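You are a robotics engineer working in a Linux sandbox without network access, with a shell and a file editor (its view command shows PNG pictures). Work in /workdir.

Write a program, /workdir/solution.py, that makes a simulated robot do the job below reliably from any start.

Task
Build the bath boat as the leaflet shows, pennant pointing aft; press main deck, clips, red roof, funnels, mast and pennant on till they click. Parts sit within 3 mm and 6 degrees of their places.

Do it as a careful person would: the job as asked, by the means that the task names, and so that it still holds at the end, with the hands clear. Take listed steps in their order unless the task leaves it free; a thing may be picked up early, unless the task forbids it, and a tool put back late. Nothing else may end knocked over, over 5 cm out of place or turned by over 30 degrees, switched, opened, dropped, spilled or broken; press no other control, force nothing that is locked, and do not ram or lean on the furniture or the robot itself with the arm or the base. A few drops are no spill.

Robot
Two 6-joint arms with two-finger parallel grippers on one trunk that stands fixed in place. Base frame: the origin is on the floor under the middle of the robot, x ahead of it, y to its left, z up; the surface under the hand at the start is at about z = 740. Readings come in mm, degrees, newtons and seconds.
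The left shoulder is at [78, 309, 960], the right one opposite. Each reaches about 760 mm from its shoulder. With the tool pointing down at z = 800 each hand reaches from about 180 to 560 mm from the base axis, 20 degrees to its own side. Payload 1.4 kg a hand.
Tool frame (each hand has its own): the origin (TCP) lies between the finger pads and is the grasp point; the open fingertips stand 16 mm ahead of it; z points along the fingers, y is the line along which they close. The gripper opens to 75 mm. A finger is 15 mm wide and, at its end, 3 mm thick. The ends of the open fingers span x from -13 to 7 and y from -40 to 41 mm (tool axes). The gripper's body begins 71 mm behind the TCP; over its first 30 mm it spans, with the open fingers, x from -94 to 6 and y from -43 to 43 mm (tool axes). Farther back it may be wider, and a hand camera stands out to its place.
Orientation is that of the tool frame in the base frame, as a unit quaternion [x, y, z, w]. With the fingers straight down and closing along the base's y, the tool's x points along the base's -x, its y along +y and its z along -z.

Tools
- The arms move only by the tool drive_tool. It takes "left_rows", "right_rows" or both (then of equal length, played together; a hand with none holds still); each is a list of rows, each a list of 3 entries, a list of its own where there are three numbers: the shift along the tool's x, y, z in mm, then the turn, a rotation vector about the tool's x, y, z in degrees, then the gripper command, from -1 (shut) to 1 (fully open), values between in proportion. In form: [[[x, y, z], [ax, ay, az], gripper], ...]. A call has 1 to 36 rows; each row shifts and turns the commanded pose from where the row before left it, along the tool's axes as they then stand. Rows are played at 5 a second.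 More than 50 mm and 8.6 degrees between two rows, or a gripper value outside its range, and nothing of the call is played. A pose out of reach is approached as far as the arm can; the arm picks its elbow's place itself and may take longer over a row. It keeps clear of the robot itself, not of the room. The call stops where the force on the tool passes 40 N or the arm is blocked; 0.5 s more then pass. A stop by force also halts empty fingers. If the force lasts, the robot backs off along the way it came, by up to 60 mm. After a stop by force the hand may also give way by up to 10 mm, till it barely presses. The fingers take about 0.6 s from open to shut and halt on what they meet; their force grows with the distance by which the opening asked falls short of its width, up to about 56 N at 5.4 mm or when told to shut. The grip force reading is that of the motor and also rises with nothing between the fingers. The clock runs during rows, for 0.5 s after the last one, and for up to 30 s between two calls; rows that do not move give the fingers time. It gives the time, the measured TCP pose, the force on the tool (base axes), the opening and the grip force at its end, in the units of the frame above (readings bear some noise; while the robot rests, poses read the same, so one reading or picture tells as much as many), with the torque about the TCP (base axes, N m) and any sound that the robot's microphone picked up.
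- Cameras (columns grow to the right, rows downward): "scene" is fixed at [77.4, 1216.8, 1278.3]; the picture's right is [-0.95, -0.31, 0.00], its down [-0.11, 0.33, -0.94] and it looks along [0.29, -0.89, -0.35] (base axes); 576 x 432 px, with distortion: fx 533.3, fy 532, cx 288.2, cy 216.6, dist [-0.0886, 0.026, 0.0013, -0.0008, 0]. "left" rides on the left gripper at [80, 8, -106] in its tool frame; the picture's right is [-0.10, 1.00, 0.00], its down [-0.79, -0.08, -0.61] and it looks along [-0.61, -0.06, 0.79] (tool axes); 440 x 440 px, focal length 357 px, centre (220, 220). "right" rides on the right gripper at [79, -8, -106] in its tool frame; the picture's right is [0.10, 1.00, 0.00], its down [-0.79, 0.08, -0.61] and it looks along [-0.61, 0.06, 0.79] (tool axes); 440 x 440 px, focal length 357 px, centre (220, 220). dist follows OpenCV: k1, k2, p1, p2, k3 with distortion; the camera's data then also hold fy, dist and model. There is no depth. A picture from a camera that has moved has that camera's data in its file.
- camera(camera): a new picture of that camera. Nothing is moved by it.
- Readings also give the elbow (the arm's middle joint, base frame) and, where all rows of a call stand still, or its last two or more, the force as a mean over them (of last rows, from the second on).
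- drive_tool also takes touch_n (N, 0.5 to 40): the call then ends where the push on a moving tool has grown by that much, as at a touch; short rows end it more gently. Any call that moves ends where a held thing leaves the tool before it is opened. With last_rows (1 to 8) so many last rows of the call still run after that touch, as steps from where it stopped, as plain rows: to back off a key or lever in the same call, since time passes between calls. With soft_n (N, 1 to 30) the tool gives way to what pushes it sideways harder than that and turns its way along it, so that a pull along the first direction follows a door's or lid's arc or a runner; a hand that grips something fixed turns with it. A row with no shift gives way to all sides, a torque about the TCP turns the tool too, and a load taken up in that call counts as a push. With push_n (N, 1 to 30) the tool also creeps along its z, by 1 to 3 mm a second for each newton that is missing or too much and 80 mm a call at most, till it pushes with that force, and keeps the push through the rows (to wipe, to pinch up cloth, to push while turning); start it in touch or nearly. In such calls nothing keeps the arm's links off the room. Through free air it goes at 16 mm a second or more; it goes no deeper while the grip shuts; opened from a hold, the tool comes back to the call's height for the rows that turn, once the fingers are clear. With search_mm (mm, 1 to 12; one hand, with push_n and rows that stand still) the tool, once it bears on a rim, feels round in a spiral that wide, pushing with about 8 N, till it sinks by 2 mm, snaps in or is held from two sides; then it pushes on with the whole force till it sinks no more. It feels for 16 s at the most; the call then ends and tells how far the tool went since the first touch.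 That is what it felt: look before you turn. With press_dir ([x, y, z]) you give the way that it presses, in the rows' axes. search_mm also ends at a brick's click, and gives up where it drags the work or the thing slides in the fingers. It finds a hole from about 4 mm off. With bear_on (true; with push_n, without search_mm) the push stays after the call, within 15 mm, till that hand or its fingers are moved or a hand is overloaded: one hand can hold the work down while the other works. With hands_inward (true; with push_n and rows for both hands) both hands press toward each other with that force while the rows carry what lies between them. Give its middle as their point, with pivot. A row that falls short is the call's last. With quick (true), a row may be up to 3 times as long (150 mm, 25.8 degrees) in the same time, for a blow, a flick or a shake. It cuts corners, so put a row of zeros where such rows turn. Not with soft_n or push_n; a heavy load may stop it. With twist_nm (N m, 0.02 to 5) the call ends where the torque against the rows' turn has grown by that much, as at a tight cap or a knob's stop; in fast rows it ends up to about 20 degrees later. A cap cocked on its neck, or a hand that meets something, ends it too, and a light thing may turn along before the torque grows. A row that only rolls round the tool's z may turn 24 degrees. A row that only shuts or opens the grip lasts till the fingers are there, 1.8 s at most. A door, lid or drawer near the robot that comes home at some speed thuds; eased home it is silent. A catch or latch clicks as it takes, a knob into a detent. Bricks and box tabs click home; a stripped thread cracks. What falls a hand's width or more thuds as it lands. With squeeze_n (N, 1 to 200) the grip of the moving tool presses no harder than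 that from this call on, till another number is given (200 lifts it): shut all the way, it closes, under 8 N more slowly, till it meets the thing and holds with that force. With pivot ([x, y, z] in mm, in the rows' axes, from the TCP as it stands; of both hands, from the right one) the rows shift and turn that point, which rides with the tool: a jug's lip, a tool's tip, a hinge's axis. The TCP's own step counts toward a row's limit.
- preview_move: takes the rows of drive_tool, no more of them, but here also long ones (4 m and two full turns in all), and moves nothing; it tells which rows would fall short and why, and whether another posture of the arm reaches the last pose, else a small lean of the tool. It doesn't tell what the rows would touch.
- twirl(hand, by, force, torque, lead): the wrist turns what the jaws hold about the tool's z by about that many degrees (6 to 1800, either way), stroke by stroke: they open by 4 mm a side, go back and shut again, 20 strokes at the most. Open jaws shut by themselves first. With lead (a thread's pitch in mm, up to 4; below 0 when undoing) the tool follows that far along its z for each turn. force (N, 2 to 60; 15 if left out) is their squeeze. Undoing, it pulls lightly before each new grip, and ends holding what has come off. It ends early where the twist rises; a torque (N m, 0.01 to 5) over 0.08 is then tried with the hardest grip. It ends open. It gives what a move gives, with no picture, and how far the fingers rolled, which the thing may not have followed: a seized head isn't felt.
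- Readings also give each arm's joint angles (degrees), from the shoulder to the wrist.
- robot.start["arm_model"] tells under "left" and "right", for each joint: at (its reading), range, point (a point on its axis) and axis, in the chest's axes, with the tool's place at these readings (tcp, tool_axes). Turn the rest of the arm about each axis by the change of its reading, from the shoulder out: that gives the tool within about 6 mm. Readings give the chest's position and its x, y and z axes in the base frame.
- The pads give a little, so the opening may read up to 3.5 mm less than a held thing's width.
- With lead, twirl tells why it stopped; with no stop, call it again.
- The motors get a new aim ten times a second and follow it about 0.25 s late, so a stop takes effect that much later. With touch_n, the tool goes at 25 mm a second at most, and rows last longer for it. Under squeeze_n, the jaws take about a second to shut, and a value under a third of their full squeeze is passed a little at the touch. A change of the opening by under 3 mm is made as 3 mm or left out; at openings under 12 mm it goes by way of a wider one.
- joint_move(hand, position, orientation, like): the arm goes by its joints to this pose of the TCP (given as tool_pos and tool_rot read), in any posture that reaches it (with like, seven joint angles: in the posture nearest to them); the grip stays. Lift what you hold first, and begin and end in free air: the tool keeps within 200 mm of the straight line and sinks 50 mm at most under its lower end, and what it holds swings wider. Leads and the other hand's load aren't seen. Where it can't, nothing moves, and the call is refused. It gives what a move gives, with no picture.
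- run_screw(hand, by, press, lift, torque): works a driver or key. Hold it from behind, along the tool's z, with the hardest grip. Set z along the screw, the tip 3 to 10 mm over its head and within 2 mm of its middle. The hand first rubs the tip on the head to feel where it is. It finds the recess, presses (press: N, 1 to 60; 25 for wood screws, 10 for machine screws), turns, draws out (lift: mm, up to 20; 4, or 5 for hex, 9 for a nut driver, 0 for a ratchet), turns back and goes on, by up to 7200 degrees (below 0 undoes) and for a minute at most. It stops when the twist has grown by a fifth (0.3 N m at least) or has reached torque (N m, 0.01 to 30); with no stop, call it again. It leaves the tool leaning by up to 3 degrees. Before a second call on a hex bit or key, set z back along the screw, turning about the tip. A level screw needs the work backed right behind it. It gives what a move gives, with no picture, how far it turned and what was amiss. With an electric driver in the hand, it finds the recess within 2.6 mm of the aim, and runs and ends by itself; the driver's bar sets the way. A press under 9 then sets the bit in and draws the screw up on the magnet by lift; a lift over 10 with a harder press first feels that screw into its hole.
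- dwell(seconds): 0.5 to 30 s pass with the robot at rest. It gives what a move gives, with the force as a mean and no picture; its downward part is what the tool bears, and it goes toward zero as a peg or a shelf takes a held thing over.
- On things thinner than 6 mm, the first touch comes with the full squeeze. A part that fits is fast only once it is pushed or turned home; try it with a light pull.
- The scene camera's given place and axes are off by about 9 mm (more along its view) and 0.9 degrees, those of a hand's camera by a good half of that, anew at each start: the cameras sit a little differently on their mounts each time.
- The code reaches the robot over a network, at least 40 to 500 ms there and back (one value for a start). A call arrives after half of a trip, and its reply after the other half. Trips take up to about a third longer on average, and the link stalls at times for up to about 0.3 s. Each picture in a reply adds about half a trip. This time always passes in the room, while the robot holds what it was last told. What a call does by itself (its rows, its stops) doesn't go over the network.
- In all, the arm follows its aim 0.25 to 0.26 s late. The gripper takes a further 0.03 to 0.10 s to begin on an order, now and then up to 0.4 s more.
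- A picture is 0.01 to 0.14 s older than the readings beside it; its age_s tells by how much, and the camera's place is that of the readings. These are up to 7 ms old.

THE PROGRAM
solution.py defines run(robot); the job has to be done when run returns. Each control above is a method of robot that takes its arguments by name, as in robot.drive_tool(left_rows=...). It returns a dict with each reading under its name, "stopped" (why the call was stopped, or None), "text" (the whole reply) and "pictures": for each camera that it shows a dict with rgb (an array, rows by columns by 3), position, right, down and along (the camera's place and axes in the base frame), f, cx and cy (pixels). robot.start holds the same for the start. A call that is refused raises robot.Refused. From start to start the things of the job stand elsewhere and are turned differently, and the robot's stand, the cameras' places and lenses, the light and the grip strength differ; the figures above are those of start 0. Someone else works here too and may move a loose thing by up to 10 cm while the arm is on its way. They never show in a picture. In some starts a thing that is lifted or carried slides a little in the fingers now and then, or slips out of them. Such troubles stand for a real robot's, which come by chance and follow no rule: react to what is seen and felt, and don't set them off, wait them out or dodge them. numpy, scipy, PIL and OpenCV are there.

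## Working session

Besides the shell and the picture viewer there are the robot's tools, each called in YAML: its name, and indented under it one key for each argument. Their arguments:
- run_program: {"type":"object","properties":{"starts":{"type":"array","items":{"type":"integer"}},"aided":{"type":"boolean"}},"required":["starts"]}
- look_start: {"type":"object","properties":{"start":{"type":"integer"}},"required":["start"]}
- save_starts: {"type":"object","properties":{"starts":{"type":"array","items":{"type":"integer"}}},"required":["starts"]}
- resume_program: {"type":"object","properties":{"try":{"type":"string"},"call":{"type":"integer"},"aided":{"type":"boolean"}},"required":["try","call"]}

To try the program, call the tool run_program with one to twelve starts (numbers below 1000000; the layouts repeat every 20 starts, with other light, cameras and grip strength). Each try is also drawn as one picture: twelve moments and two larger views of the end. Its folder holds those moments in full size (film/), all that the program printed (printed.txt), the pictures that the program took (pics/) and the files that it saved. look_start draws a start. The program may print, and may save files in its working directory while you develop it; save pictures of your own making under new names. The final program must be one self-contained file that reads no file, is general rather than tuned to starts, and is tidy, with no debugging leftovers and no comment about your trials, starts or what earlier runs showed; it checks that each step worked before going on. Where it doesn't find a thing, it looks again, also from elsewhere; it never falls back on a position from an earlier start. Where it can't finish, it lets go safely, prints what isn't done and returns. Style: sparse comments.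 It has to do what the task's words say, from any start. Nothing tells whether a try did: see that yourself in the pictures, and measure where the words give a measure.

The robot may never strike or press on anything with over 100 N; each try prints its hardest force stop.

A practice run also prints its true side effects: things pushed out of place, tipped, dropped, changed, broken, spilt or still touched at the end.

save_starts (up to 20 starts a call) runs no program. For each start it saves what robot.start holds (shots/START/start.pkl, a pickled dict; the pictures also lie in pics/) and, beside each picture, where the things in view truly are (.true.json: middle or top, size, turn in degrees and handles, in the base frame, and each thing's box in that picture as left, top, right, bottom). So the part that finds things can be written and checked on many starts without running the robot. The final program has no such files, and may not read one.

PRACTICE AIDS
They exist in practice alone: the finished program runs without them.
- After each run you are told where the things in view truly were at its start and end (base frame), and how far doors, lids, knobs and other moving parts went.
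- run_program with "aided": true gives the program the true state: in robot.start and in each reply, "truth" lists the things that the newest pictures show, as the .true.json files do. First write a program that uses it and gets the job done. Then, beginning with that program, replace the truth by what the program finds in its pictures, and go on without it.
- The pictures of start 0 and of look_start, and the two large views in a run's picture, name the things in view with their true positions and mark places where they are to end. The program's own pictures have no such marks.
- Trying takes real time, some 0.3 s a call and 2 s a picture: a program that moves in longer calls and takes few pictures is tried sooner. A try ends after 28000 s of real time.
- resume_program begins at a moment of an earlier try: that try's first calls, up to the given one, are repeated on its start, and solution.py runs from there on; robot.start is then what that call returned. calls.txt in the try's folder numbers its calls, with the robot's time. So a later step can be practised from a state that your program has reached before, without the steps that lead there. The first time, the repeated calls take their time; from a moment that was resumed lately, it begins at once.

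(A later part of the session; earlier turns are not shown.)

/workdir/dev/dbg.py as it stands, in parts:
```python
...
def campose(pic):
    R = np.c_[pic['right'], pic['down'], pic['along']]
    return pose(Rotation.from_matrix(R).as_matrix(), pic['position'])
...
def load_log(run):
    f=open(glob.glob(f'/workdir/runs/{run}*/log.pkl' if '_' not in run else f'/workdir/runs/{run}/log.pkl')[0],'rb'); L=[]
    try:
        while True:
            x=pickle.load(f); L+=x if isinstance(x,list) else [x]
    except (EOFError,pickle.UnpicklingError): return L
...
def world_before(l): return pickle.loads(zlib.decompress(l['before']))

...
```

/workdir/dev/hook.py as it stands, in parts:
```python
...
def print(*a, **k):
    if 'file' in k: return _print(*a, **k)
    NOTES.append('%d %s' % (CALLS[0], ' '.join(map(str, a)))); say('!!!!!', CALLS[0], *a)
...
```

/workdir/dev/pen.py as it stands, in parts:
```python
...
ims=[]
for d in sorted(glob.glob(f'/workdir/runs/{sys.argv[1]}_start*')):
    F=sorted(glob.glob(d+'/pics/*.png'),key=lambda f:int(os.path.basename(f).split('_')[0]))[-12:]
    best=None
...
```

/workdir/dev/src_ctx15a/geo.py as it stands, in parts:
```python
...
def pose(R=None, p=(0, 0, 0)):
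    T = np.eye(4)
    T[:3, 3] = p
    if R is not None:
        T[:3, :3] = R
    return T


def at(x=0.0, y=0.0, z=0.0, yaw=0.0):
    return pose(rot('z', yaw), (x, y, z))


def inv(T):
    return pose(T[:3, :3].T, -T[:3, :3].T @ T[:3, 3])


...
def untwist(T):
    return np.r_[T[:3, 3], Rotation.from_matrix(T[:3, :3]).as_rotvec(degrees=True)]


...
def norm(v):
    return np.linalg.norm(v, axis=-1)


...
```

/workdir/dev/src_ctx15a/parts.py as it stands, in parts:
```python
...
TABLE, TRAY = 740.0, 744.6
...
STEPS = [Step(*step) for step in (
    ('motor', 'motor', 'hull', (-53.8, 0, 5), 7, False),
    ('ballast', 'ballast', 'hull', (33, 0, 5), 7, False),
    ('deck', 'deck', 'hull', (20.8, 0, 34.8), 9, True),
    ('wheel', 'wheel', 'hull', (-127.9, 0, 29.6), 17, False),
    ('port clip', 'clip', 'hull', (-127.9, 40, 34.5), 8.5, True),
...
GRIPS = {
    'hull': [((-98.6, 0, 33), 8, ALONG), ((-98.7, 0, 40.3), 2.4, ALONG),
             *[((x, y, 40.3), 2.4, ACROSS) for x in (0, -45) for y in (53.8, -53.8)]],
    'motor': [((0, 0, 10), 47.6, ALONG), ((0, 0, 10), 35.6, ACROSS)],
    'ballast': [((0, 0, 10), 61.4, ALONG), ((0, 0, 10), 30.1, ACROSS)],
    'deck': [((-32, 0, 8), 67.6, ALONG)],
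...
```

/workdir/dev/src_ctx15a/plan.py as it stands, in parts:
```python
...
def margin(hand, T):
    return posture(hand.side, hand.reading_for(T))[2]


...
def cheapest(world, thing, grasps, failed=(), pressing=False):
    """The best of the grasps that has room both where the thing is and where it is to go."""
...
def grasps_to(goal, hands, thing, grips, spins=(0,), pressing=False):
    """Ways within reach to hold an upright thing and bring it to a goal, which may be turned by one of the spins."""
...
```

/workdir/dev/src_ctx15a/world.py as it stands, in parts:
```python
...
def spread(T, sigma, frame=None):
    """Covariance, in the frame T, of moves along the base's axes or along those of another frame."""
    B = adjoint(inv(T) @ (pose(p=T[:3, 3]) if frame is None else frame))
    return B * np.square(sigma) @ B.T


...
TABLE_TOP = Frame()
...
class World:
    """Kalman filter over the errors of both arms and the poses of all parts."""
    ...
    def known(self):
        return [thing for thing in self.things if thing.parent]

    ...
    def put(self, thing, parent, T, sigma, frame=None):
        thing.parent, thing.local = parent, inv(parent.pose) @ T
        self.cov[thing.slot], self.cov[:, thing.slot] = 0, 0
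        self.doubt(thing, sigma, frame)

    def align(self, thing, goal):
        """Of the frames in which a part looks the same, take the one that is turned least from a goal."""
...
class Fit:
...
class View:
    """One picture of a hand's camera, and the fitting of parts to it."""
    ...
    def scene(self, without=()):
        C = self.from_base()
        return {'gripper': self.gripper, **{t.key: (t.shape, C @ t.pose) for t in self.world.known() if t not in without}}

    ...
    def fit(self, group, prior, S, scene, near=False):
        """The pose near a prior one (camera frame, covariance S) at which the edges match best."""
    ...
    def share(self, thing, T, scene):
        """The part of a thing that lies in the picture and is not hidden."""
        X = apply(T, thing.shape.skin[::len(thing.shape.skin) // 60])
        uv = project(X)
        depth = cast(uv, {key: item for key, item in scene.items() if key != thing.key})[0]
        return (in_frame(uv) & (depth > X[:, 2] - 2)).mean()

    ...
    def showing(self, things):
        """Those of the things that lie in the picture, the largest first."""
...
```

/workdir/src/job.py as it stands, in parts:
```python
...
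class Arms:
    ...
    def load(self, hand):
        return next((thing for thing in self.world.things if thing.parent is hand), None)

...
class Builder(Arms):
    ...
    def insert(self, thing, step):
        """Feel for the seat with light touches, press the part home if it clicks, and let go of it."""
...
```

View /tmp/m.png

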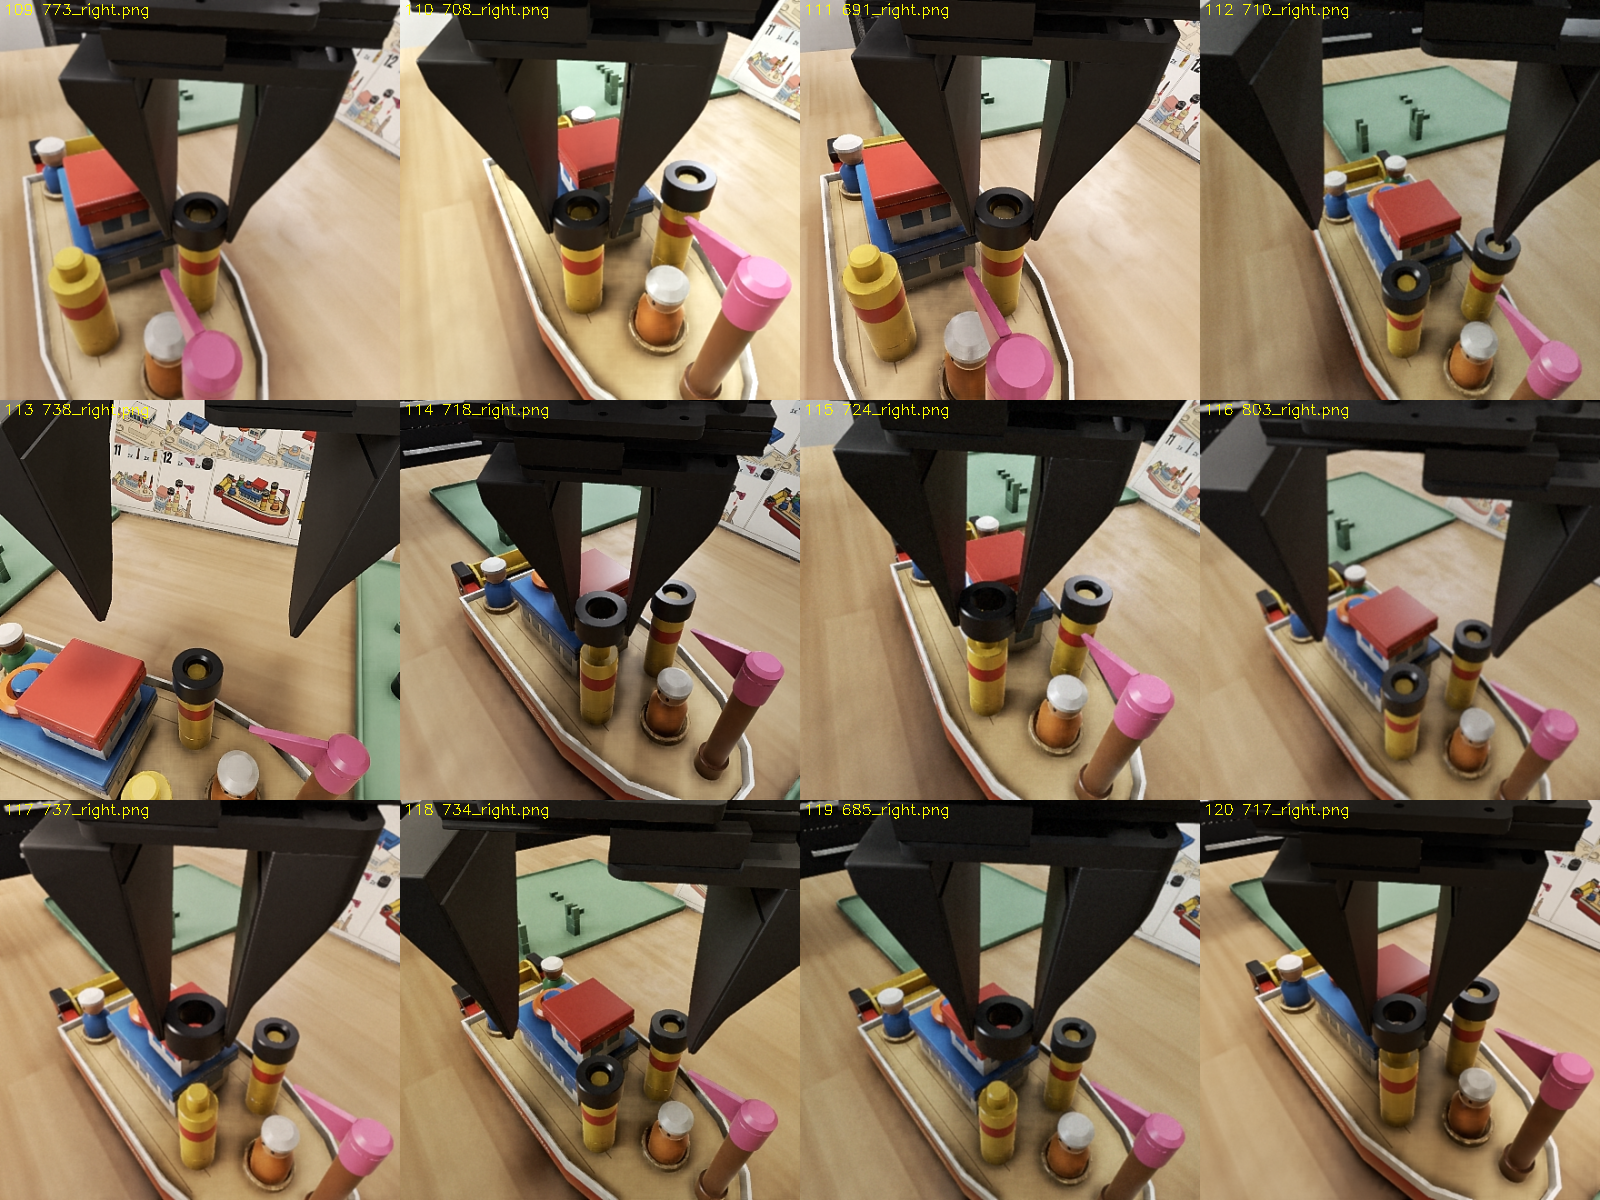

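```bash
cd /workdir; cat dev/tg.py; cat dev/dbg.py; sed -n 312,397p src/world.py; cat runs/068_start109/pics/813_right.json; ls runs/064_start20
```

```text
"""tg.py run look key : grasp planning for a fallen part from the world before a look"""
import sys; sys.path.insert(0,'/workdir/src'); sys.path.insert(0,'/workdir/dev')
from dbg import *
import time
L=load_log(sys.argv[1]); W=world_before(L[int(sys.argv[2])]); t=[t for t in W.things if t.key==sys.argv[3]][0]
hands=list(W.hands.values()); print(t.pose[:3,3],-t.pose[2,:3],yaw_of(t.pose))
spots=free_spots(W,t); t0=time.time()
G=list(grasps_to_turn(spots,hands,t)); print(len(G),'grasps',time.time()-t0)
H=list(turning_holds(t)); print(len(H),'holds; reach',[sum(posture(h.side,t.pose@hold)[2]>8 for hold,_,_ in H) for h in hands])
body=apply(t.pose,t.shape.skin[::3]); floor=floor_under(t.shape,t.pose); obs=W.obstacles([t])
for hold,w,aw in H:
    for h in hands:
        T=t.pose@hold
        if posture(h.side,T)[2]>8: print(h.side,T[:3,2].round(2),T[:3,1].round(2),'self %.1f others %.1f low %.1f'%(clearance(h,T,body,w+14,w+3,floor),clearance(h,T,obs,w+14,w-3,floor),lowest(h,T,w+14)-floor),aw)
g=cheapest(W,t,G); print(g and (g.cost,g.goal[:3,3],-g.goal[2,:3]))
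from job import *
def campose(pic):
    R = np.c_[pic['right'], pic['down'], pic['along']]
    return pose(Rotation.from_matrix(R).as_matrix(), pic['position'])
def draw_scene(scene, rgb, sc=2, seen=(), missed=(), crop=None):
    im = cv2.resize(rgb, None, fx=sc, fy=sc, interpolation=cv2.INTER_CUBIC)
    for k, (sh, T) in scene.items():
        if k == 'gripper' and sc < 2: continue
        s = visible_edges(k, scene, np.zeros(3), 1.5/sc, 1.0)
        q = np.clip(np.round((project(apply(T, s['P']))+.5)*sc-.5).astype(int), 0, 440*sc-1)
        dark = COLOURS[sh.colours[0]] in ('finger','red','pink','black','brown','blue','orange')
        im[q[:,1], q[:,0]] = (255,0,0) if k in missed and not dark else (255,255,0) if k in missed else ((0,255,255) if dark else (255,0,255)) if k in seen else (128,128,255)
    im = im[::-1, ::-1]
    if crop: x,y,h = crop; x=int(np.clip(x,h,440-h)); y=int(np.clip(y,h,440-h)); im = im[(y-h)*sc:(y+h)*sc, (x-h)*sc:(x+h)*sc]
    return np.ascontiguousarray(im)
def draw(v, rgb, sc=2, crop=None):
    return draw_scene(v.scene(), rgb, sc, [t.key for t in v.seen], [t.key for t in v.missed], crop)
def montage(ims, cols, out, size=None):
    if size: ims = [cv2.resize(np.ascontiguousarray(i), (size,size), interpolation=cv2.INTER_AREA if i.shape[0]>size else cv2.INTER_LINEAR) for i in ims]
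    h = max(i.shape[0] for i in ims); w = max(i.shape[1] for i in ims)
    W = np.zeros((h*((len(ims)+cols-1)//cols), w*min(cols,len(ims)), 3), np.uint8)
    for k, i in enumerate(ims): W[k//cols*h:k//cols*h+i.shape[0], k%cols*w:k%cols*w+i.shape[1]] = i
    cv2.imwrite(out, W[..., ::-1])

import pickle,glob,zlib,sys,types
def load_log(run):
    f=open(glob.glob(f'/workdir/runs/{run}*/log.pkl' if '_' not in run else f'/workdir/runs/{run}/log.pkl')[0],'rb'); L=[]
    try:
        while True:
            x=pickle.load(f); L+=x if isinstance(x,list) else [x]
    except (EOFError,pickle.UnpicklingError): return L
import world as _w
import job as _w
sys.modules["solmod"]=_w
Thing.__setstate__=lambda s,d: s.__dict__.update(d,shape=SHAPES[d['kind']])
def world_before(l): return pickle.loads(zlib.decompress(l['before']))

Thing.laid_up = np.zeros(3)
        _, _, colour, owner = cast(uv, {**scene, thing.key: (thing.shape, T)})
        use = owner == thing.key
        x, y = uv[use].astype(int).T
        known = cKDTree(project(apply(T, self.edges([thing], T, scene)['sharp']))).query(uv[use])[0] < 3.5
        shading = 0.06 if thing.kind in SYMMETRY else 0.09
        stray = np.clip(np.sqrt(self.picture.tensor[y, x, ::2].sum(1)) / shading - 1, 0, 1) * ~known
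        return np.sqrt(self.picture.maybe[colour[use], y, x].mean()) * np.exp(-2.5 * stray.mean())

    def showing(self, things):
        """Those of the things that lie in the picture, the largest first."""
        def size(thing):
            T = self.from_base() @ thing.pose
            uv = np.clip(project(apply(T, thing.shape.V)), 0, SIDE)
            return np.ptp(uv, axis=0).prod() * (apply(T, thing.shape.centre)[2] > 20 - 0.5 * thing.shape.radius)

        return sorted((thing for thing in things if size(thing) > 400), key=size, reverse=True)

    def follow_boat(self, suspects):
        world, hull = self.world, self.world.hull
        riders = [t for t in world.boat() if t.placed and t not in suspects and t.kind != 'wheel']
        world.doubt(hull, (0.3, 0.3, 0, 0, 0, 0.2))
        T, _, S = world.relative(hull, self.hand)
        jolt, prior = spread(hull.pose, JOLT), inv(self.hand.mount) @ T
        here = self.fit([hull, *riders], prior, S, self.scene())
        if here.merit < 0.65:
            here = max(here, self.fit([hull, *riders], prior, S + jolt, self.scene()), key=lambda fit: fit.merit)
        if here.merit < 0.65 and (here.points > 100 or not hull.trust):
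            guess, there = self.relocate([hull, *riders])
            if there.score > max(FIRST_FIT, 1.2 * here.score) and there.points > max(100, here.points / 2):
                if self.adopt(hull, guess, there, LOOSE, riders):
                    return
        self.follow(hull, [jolt], self.showing(riders))

    def follow_all(self, suspects=()):
        """Fit all known things: first the load, then the boat as a whole, then the rest."""
        world, hull, grip = self.world, self.world.hull, self.hand.pose @ at(*FINGERTIP)
        for thing in world.things:
            if thing.parent is self.hand:
                world.doubt(thing, np.multiply(SLIP, 0.08), grip)
                if thing.kind == 'pennant':  # its round collar can roll between the fingers
                    world.doubt(thing, (0, 0, 0, 0, 0, 3), thing.pose)
                self.follow(thing, [spread(thing.pose, np.multiply(SLIP, k), grip) for k in (1, 2.5)])
        if hull.parent and (self.showing([hull]) or not hull.trust):
            self.follow_boat(suspects)
        for thing in self.showing(world.known()):
            if thing.parent is TABLE_TOP and thing is not hull:
                world.doubt(thing, (0.15, 0.15, 0, 0, 0, 12 / thing.shape.radius))
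            elif not (thing.rests_on(hull) and hull in self.seen and world.boat()[1:]):
                continue
            if thing.kind == 'wheel':
                world.doubt(thing, (0, 0, 0, 0, 6, 0), thing.pose)
            suspect = thing in suspects and thing is not hull
            self.follow(thing, [spread(thing.pose, np.multiply(ASKEW, k)) for k in (1, 2) if suspect])

    def rate(self):
        """Trust a thing as far as it fits; one that is missed twice is forgotten."""
        for thing in self.world.known():
            if thing in self and not self.grazes(self.seen[thing]):
                score = self.seen[thing].score
                thing.trust = max((thing.trust + score) / 2, thing.trust - 0.04) if thing.trust else score
            elif thing in self.missed and thing.parent is TABLE_TOP:
                if not thing.trust and thing is not self.world.hull:
                    thing.parent = None
                thing.trust = 0.0

    def relocate(self, group):
        """Look for the boat, with all that is on it, round its last place: a guess, and the fit from it."""
        C, hull, scene = self.from_base(), group[0], self.scene()
        points = np.vstack([apply(thing.pose, thing.shape.skin[::9]) for thing in group])
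        X = apply(C, points)
        depth, _, colour, _ = cast(project(X), {thing.key: scene[thing.key] for thing in group})
        use = (np.abs(depth - X[:, 2]) < 2) & (colour != COLOURS.index('tan'))
        local, colour = apply(inv(hull.pose), points[use]), colour[use]
        hidden = [item for key, item in scene.items() if key not in [thing.key for thing in group]]
        like = self.picture.like - self.picture.like.mean((1, 2), keepdims=True) - 0.3
        like *= 1 - np.max([silhouette(*item) for item in hidden], 0)
        options = []
        for dx, dy, turn in product(range(-120, 121, 8), range(-120, 121, 8), (-8, 0, 8)):
            T = pose(p=(dx, dy, 0)) @ hull.pose @ at(yaw=turn)
            uv = project(apply(C @ T, local))
            inside = in_frame(uv)
            x, y = uv[inside].astype(int).T
            options.append((like[colour[inside], y, x].sum(), T))
        guesses = []
        for score, T in sorted(options, key=lambda option: -option[0])[:60]:
            if score > 0 and len(guesses) < 3 and all(norm((T - other)[:3, 3]) > 20 for other in guesses):
{"position": [292.6, -43.1, 1000.1], "right": [-0.824, 0.5658, -0.0289], "down": [0.3614, 0.5641, 0.7424], "along": [0.4364, 0.6014, -0.6693], "f": 356.8, "cx": 220.0, "cy": 220.0, "age_s": 0.044}calls.txt
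ck_101.pkl
ck_131.pkl
ck_155.pkl
ck_196.pkl
ck_235.pkl
ck_265.pkl
ck_293.pkl
ck_318.pkl
ck_34.pkl
ck_344.pkl
ck_372.pkl
ck_403.pkl
ck_430.pkl
ck_459.pkl
ck_508.pkl
ck_541.pkl
ck_572.pkl
ck_605.pkl
ck_633.pkl
ck_70.pkl
debug.txt
film
film.png
log.pkl
pics
printed.txt
push.pkl
solution.py
truth.pkl
```

```bash
cd /workdir; export OMP_NUM_THREADS=1 OPENBLAS_NUM_THREADS=1; cat > dev/tp2.py <<'E'
"""tp2.py NNN : pennant against its place on the deck, from the raw pictures of a run of the final build"""
import sys; sys.path.insert(0,'/workdir/src'); sys.path.insert(0,'/workdir/dev')
import glob,os,json
from dbg import *
np.set_printoptions(precision=1,suppress=True,linewidth=200,sign=' ')
for d in sorted(glob.glob(f'/workdir/runs/{sys.argv[1]}_start*')):
    F=sorted(glob.glob(d+'/pics/*.png'),key=lambda f:int(os.path.basename(f).split('_')[0]))
    out=[]
    for f in F[-12:]:
        side='left' if 'left' in f else 'right'; rgb=cv2.imread(f)[...,::-1].copy(); Cw=campose(json.load(open(f[:-3]+'json')))
        W=World(); h=W.hands[side]; h.mount=np.eye(4); h.read=h.pose=Cw; named={'hull':W.hull}
        W.put(W.hull,TABLE_TOP,at(362,48,TABLE,-89),(8,8,1,1,1,2))
        for s,t in zip(STEPS,W.things[1:]):
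            if s.kind=='crown': continue
            W.put(t,named[s.base],named[s.base].pose@at(*s.place),(.1,)*6); named[s.name]=t
        v=View(W,h,rgb); C=inv(Cw); scene={t.key:(t.shape,C@t.pose) for t in W.known()}; pen=named['pennant']
        group=[W.hull]+v.showing([t for t in W.known()[1:] if t is not pen and t.kind not in('wheel','motor','ballast')])
        if len(group)<6: continue
        b=v.fit(group,C@W.hull.pose,spread(W.hull.pose,(10,10,6,1.5,1.5,2.5)),scene)
        if b.score<0.5 or b.points<200: continue
        move=b.T@inv(C@W.hull.pose); scene={k:(s,move@T) for k,(s,T) in scene.items()}; P=scene[pen.key][1]
        if v.share(pen,P,scene)<0.8: continue
        sg=np.array([1.5,1.5,1.5,1,1,12]); p=v.fit([pen],P,np.diag(sg**2.),scene)
        if p.score>.55:
            e=untwist(inv(P)@p.T); out.append((e[5],np.sqrt(np.linalg.inv(p.H+np.diag(sg**-2.))[5,5]),norm(e[:3])))
    o=np.array(out); print(os.path.basename(d),'n',len(o),'yaw %.1f off %.1f mm'%(np.average(o[:,0],weights=o[:,1]**-2),np.median(o[:,2])) if len(o) else '', o[:,0] if len(o) else '',flush=True)
E
timeout 560 python3 dev/tp2.py 068 &
cat > /tmp/spin.py <<'E'
import sys; sys.path.insert(0,'/workdir/src'); sys.path.insert(0,'/workdir/dev')
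from dbg import *
import os
for d in sorted(glob.glob('/workdir/runs/064_*/log.pkl')+glob.glob('/workdir/runs/061_*/log.pkl')+glob.glob('/workdir/runs/052_*/log.pkl')):
    run=os.path.basename(os.path.dirname(d)); L=[l for l in load_log(run) if 'before' in l]
    k=next((i for i,l in enumerate(L) if any(h.startswith('life ring') for h in l['held'])),None)
    if k is None: continue
    W=world_before(L[k-4]); t=[t for t in W.things if t.kind=='life ring'][0]; sd=[t for t in W.things if t.kind=='sun deck'][0]
    goal=sd.pose@at(-21.8,0,12.2); W.align(t,goal); hands=list(W.hands.values()); r=[]
    for spins in (0,),(30,-30,60,-60):
        g=cheapest(W,t,list(grasps_to(goal,hands,t,GRIPS['life ring'],spins)))
        r.append('none' if g is None else '%.1f (margin %.0f, pitch %.0f)'%(g.cost,min(margin(g.hand,T@g.hold) for T in (t.pose,g.goal)),np.degrees(np.arccos(-g.hold[2,2]))))
    print(run,t.pose[:2,3].round(),r,flush=True)
E
timeout 560 python3 /tmp/spin.py > /tmp/spin.txt 2>&1; wait; cat /tmp/spin.txt
```

```text
068_start109 n 3 yaw 0.9 off 0.7 mm [ 0.9  1.   0.7]
068_start110 n 2 yaw 0.2 off 0.9 mm [ 0.1  0.3]
068_start111 n 2 yaw 0.4 off 0.6 mm [ 0.5  0.3]
068_start112 n 3 yaw 0.3 off 0.8 mm [ 0.   0.6  0.3]
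068_start113 n 1 yaw 0.2 off 0.7 mm [ 0.2]
068_start114 n 5 yaw 0.4 off 0.4 mm [ 0.4  0.7  0.6  0.4 -0.1]
068_start115 n 0  
068_start116 n 3 yaw 1.3 off 0.2 mm [ 1.1  1.3  1.5]
068_start117 n 0  
068_start118 n 3 yaw 0.3 off 1.0 mm [ 0.3  0.4  0.1]
068_start119 n 1 yaw -0.1 off 0.6 mm [-0.1]
068_start120 n 0  
Traceback (most recent call last):
  File "/tmp/spin.py", line 6, in <module>
    k=next((i for i,l in enumerate(L) if any(h.startswith('life ring') for h in l['held'])),None)
  File "/tmp/spin.py", line 6, in <genexpr>
    k=next((i for i,l in enumerate(L) if any(h.startswith('life ring') for h in l['held'])),None)
                                                                                ~^^^^^^^^
KeyError: 'held'
```

```bash
cd /workdir; export OMP_NUM_THREADS=1 OPENBLAS_NUM_THREADS=1; sed -i "s/if 'before' in l\]/if 'before' in l and 'held' in l]/" /tmp/spin.py
python3 - <<'E'
s=open('/workdir/dev/tp2.py').read()
s=s.replace("        b=v.fit(group,C@W.hull.pose,spread(W.hull.pose,(10,10,6,1.5,1.5,2.5)),scene)\n",
"        b=Fit(None)\n        for dx,dy in ((0,0),(12,0),(-12,0),(0,12),(0,-12),(12,12),(-12,-12),(12,-12),(-12,12)):\n            if b.score<0.6: b=max(b,v.fit(group,C@at(dx,dy)@W.hull.pose,spread(W.hull.pose,(10,10,6,2,2,3)),scene),key=lambda f:f.score)\n")
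s=s.replace("sorted(glob.glob(f'/workdir/runs/{sys.argv[1]}_start*'))","sorted(d for a in sys.argv[1:] for d in glob.glob(f'/workdir/runs/{a}*'))")
open('/workdir/dev/tp2.py','w').write(s)
E
timeout 560 python3 dev/tp2.py 068_start115 068_start117 068_start120 &
timeout 560 python3 /tmp/spin.py > /tmp/spin.txt 2>&1; wait; cat /tmp/spin.txt
```

```text
068_start115 n 0  
068_start117 n 2 yaw 0.6 off 0.8 mm [ 0.6  0.7]
068_start120 n 0  
052_start85 [ 565. -338.] ['6.4 (margin 21, pitch 15)', '11.0 (margin 20, pitch 10)']
052_start86 [ 585. -342.] ['13.0 (margin 14, pitch 15)', '11.2 (margin 37, pitch 20)']
052_start87 [ 562. -352.] ['5.9 (margin 37, pitch 15)', '11.2 (margin 27, pitch 10)']
052_start88 [ 566. -342.] ['6.0 (margin 21, pitch 10)', '11.0 (margin 25, pitch 10)']
052_start89 [ 568. -340.] ['6.1 (margin 18, pitch 10)', '11.1 (margin 20, pitch 10)']
052_start90 [ 571. -342.] ['6.0 (margin 23, pitch 10)', '11.3 (margin 27, pitch 10)']
052_start91 [ 553. -347.] ['5.6 (margin 22, pitch 5)', '10.8 (margin 28, pitch 10)']
052_start92 [ 574. -343.] ['6.3 (margin 18, pitch 10)', '11.3 (margin 40, pitch 20)']
061_start1005 [ 567. -339.] ['6.0 (margin 20, pitch 10)', '11.0 (margin 22, pitch 10)']
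061_start1021 [ 572. -341.] ['5.9 (margin 16, pitch 10)', '11.3 (margin 37, pitch 20)']
061_start1029 [ 567. -342.] ['5.8 (margin 21, pitch 10)', '11.0 (margin 21, pitch 10)']
061_start1038 [ 572. -344.] ['6.1 (margin 17, pitch 10)', '11.3 (margin 38, pitch 20)']
061_start1040 [ 575. -338.] ['6.6 (margin 17, pitch 15)', '11.3 (margin 35, pitch 20)']
061_start1049 [ 566. -342.] ['6.1 (margin 18, pitch 10)', '11.0 (margin 22, pitch 10)']
061_start9 [ 567. -339.] ['5.8 (margin 21, pitch 10)', '10.9 (margin 21, pitch 10)']
061_start96 [ 558. -342.] ['5.9 (margin 39, pitch 15)', '11.0 (margin 31, pitch 10)']
064_start20 [ 577. -335.] ['6.8 (margin 18, pitch 15)', '11.3 (margin 35, pitch 20)']
064_start21 [ 572. -339.] ['6.0 (margin 16, pitch 10)', '11.3 (margin 38, pitch 20)']
064_start23 [ 567. -336.] ['5.8 (margin 25, pitch 10)', '10.9 (margin 30, pitch 10)']
064_start25 [ 598. -283.] ['12.9 (margin 12, pitch 15)', '11.4 (margin 29, pitch 20)']
064_start26 [ 585. -338.] ['none', '11.4 (margin 34, pitch 20)']
064_start28 [ 565. -340.] ['5.9 (margin 22, pitch 10)', '10.9 (margin 25, pitch 10)']
064_start38 [ 572. -340.] ['6.0 (margin 17, pitch 10)', '11.3 (margin 39, pitch 20)']
064_start39 [ 583. -339.] ['7.3 (margin 13, pitch 15)', '11.3 (margin 38, pitch 20)']
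```

```bash
cd /workdir; export OMP_NUM_THREADS=1 OPENBLAS_NUM_THREADS=1; sed -e 's/b.score<0.5 or b.points<200/print(f[-13:],round(b.score,2),b.points) or b.score<0.42 or b.points<200/' -e 's/p.score>.55/print("   pennant",round(p.score,2)) or p.score>.45/' -e 's/F\[-12:\]/F[-22:]/' dev/tp2.py > /tmp/tp3.py; timeout 560 python3 /tmp/tp3.py 068_start115 > /tmp/a.txt & timeout 560 python3 /tmp/tp3.py 068_start120 > /tmp/b.txt; wait; paste /tmp/a.txt /tmp/b.txt
```

```text
667_right.png 0.48 809	676_right.png 0.56 808
   pennant 0.37	   pennant 0.62
672_right.png 0.46 830	677_right.png 0.55 831
   pennant 0.54	   pennant 0.62
678_right.png 0.61 831	679_right.png 0.65 205
   pennant 0.78	690_right.png 0.52 897
679_right.png 0.53 826	692_right.png 0.48 943
   pennant 0.78	696_right.png 0.47 981
681_right.png 0.7 167	702_right.png 0.52 906
693_right.png 0.41 900	715_right.png 0.46 1065
695_right.png 0.4 962	   pennant 0.81
704_right.png 0.36 1046	717_right.png 0.47 1191
709_right.png 0.51 940	   pennant 0.79
722_right.png 0.46 981	724_right.png 0.45 1265
   pennant 0.82	729_right.png 0.48 1059
724_right.png 0.43 1060	   pennant 0.77
   pennant 0.73	/732_left.png 0.51 1076
731_right.png 0.42 1136	   pennant 0.15
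736_right.png 0.46 987	736_right.png 0.48 1025
   pennant 0.81	/740_left.png 0.53 1121
/739_left.png 0.58 1093	   pennant 0.19
   pennant 0.3	068_start120 n 5 yaw 0.0 off 0.7 mm [-0.2 -0.2  0.3  0.3  0.2]
742_right.png 0.54 977	
068_start115 n 6 yaw 0.1 off 0.8 mm [-1.5 -0.  -0.2  0.4  0.5  0.8]	
```

```bash
cd /workdir; head -5 runs/068_start110/calls.txt | cut -c1-220; python3 - <<'E'
import glob,os,json
for r in ('110','120','116'):
    F=sorted(glob.glob(f'/workdir/runs/068_start{r}/pics/*.json'),key=lambda f:int(os.path.basename(f).split('_')[0]))
    o=[]
    for f in F:
        p=json.load(open(f))['position']
        if (r!='116' and p[0]>400 and p[1]<-150) or (r=='116' and p[1]>300): o.append(os.path.basename(f).split('_')[0])
    print(r,' '.join(o))
E
```

```text
1 2.0 s drive_tool
2 3.8 s drive_tool
3 4.1 s camera
4 5.8 s drive_tool
5 6.1 s camera
110 023 026 300 303 306 310 328 330 334 337 354 356 359 368 369 371 373 376 381 399 401 404 409 514 516 519 523 579 581 584 587 609 611 614 618 639 643 647 667 669 672 675 691 693 696 699
120 024 027 299 301 304 309 326 328 331 335 357 359 362 369 370 372 374 378 383 405 407 410 415 496 499 502 506 525 527 530 534 578 580 583 589 612 614 617 620 643 646 650 679 681 684 688 704 706 709 713
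116 000 003 005 008 032 035 037 040 063 065 068 073 101 103 104 107 109 112 116 139 142 145 150 176 178 181 185 211 213 216 220 267 269 272 277 322 324 327 330
```

```bash
cd /workdir; python3 - <<'E'
import glob,cv2,numpy as np
ims=[]
for r,ids in (('110','354 356 359 368 369 376'),('120','357 359 362 369 370 378'),('116','101 103 104 107 109 112')):
    for i in ids.split():
        f=glob.glob(f'/workdir/runs/068_start{r}/pics/{i}_*.png')[0]
        im=cv2.resize(cv2.imread(f)[::-1,::-1].copy(),(260,260),interpolation=cv2.INTER_AREA); cv2.putText(im,r+' '+i,(3,14),0,.5,(0,255,255),1); ims.append(im)
cv2.imwrite('/tmp/m.png',np.vstack([np.hstack(ims[i:i+6]) for i in range(0,18,6)]))
E
```

```text
(no output)
```

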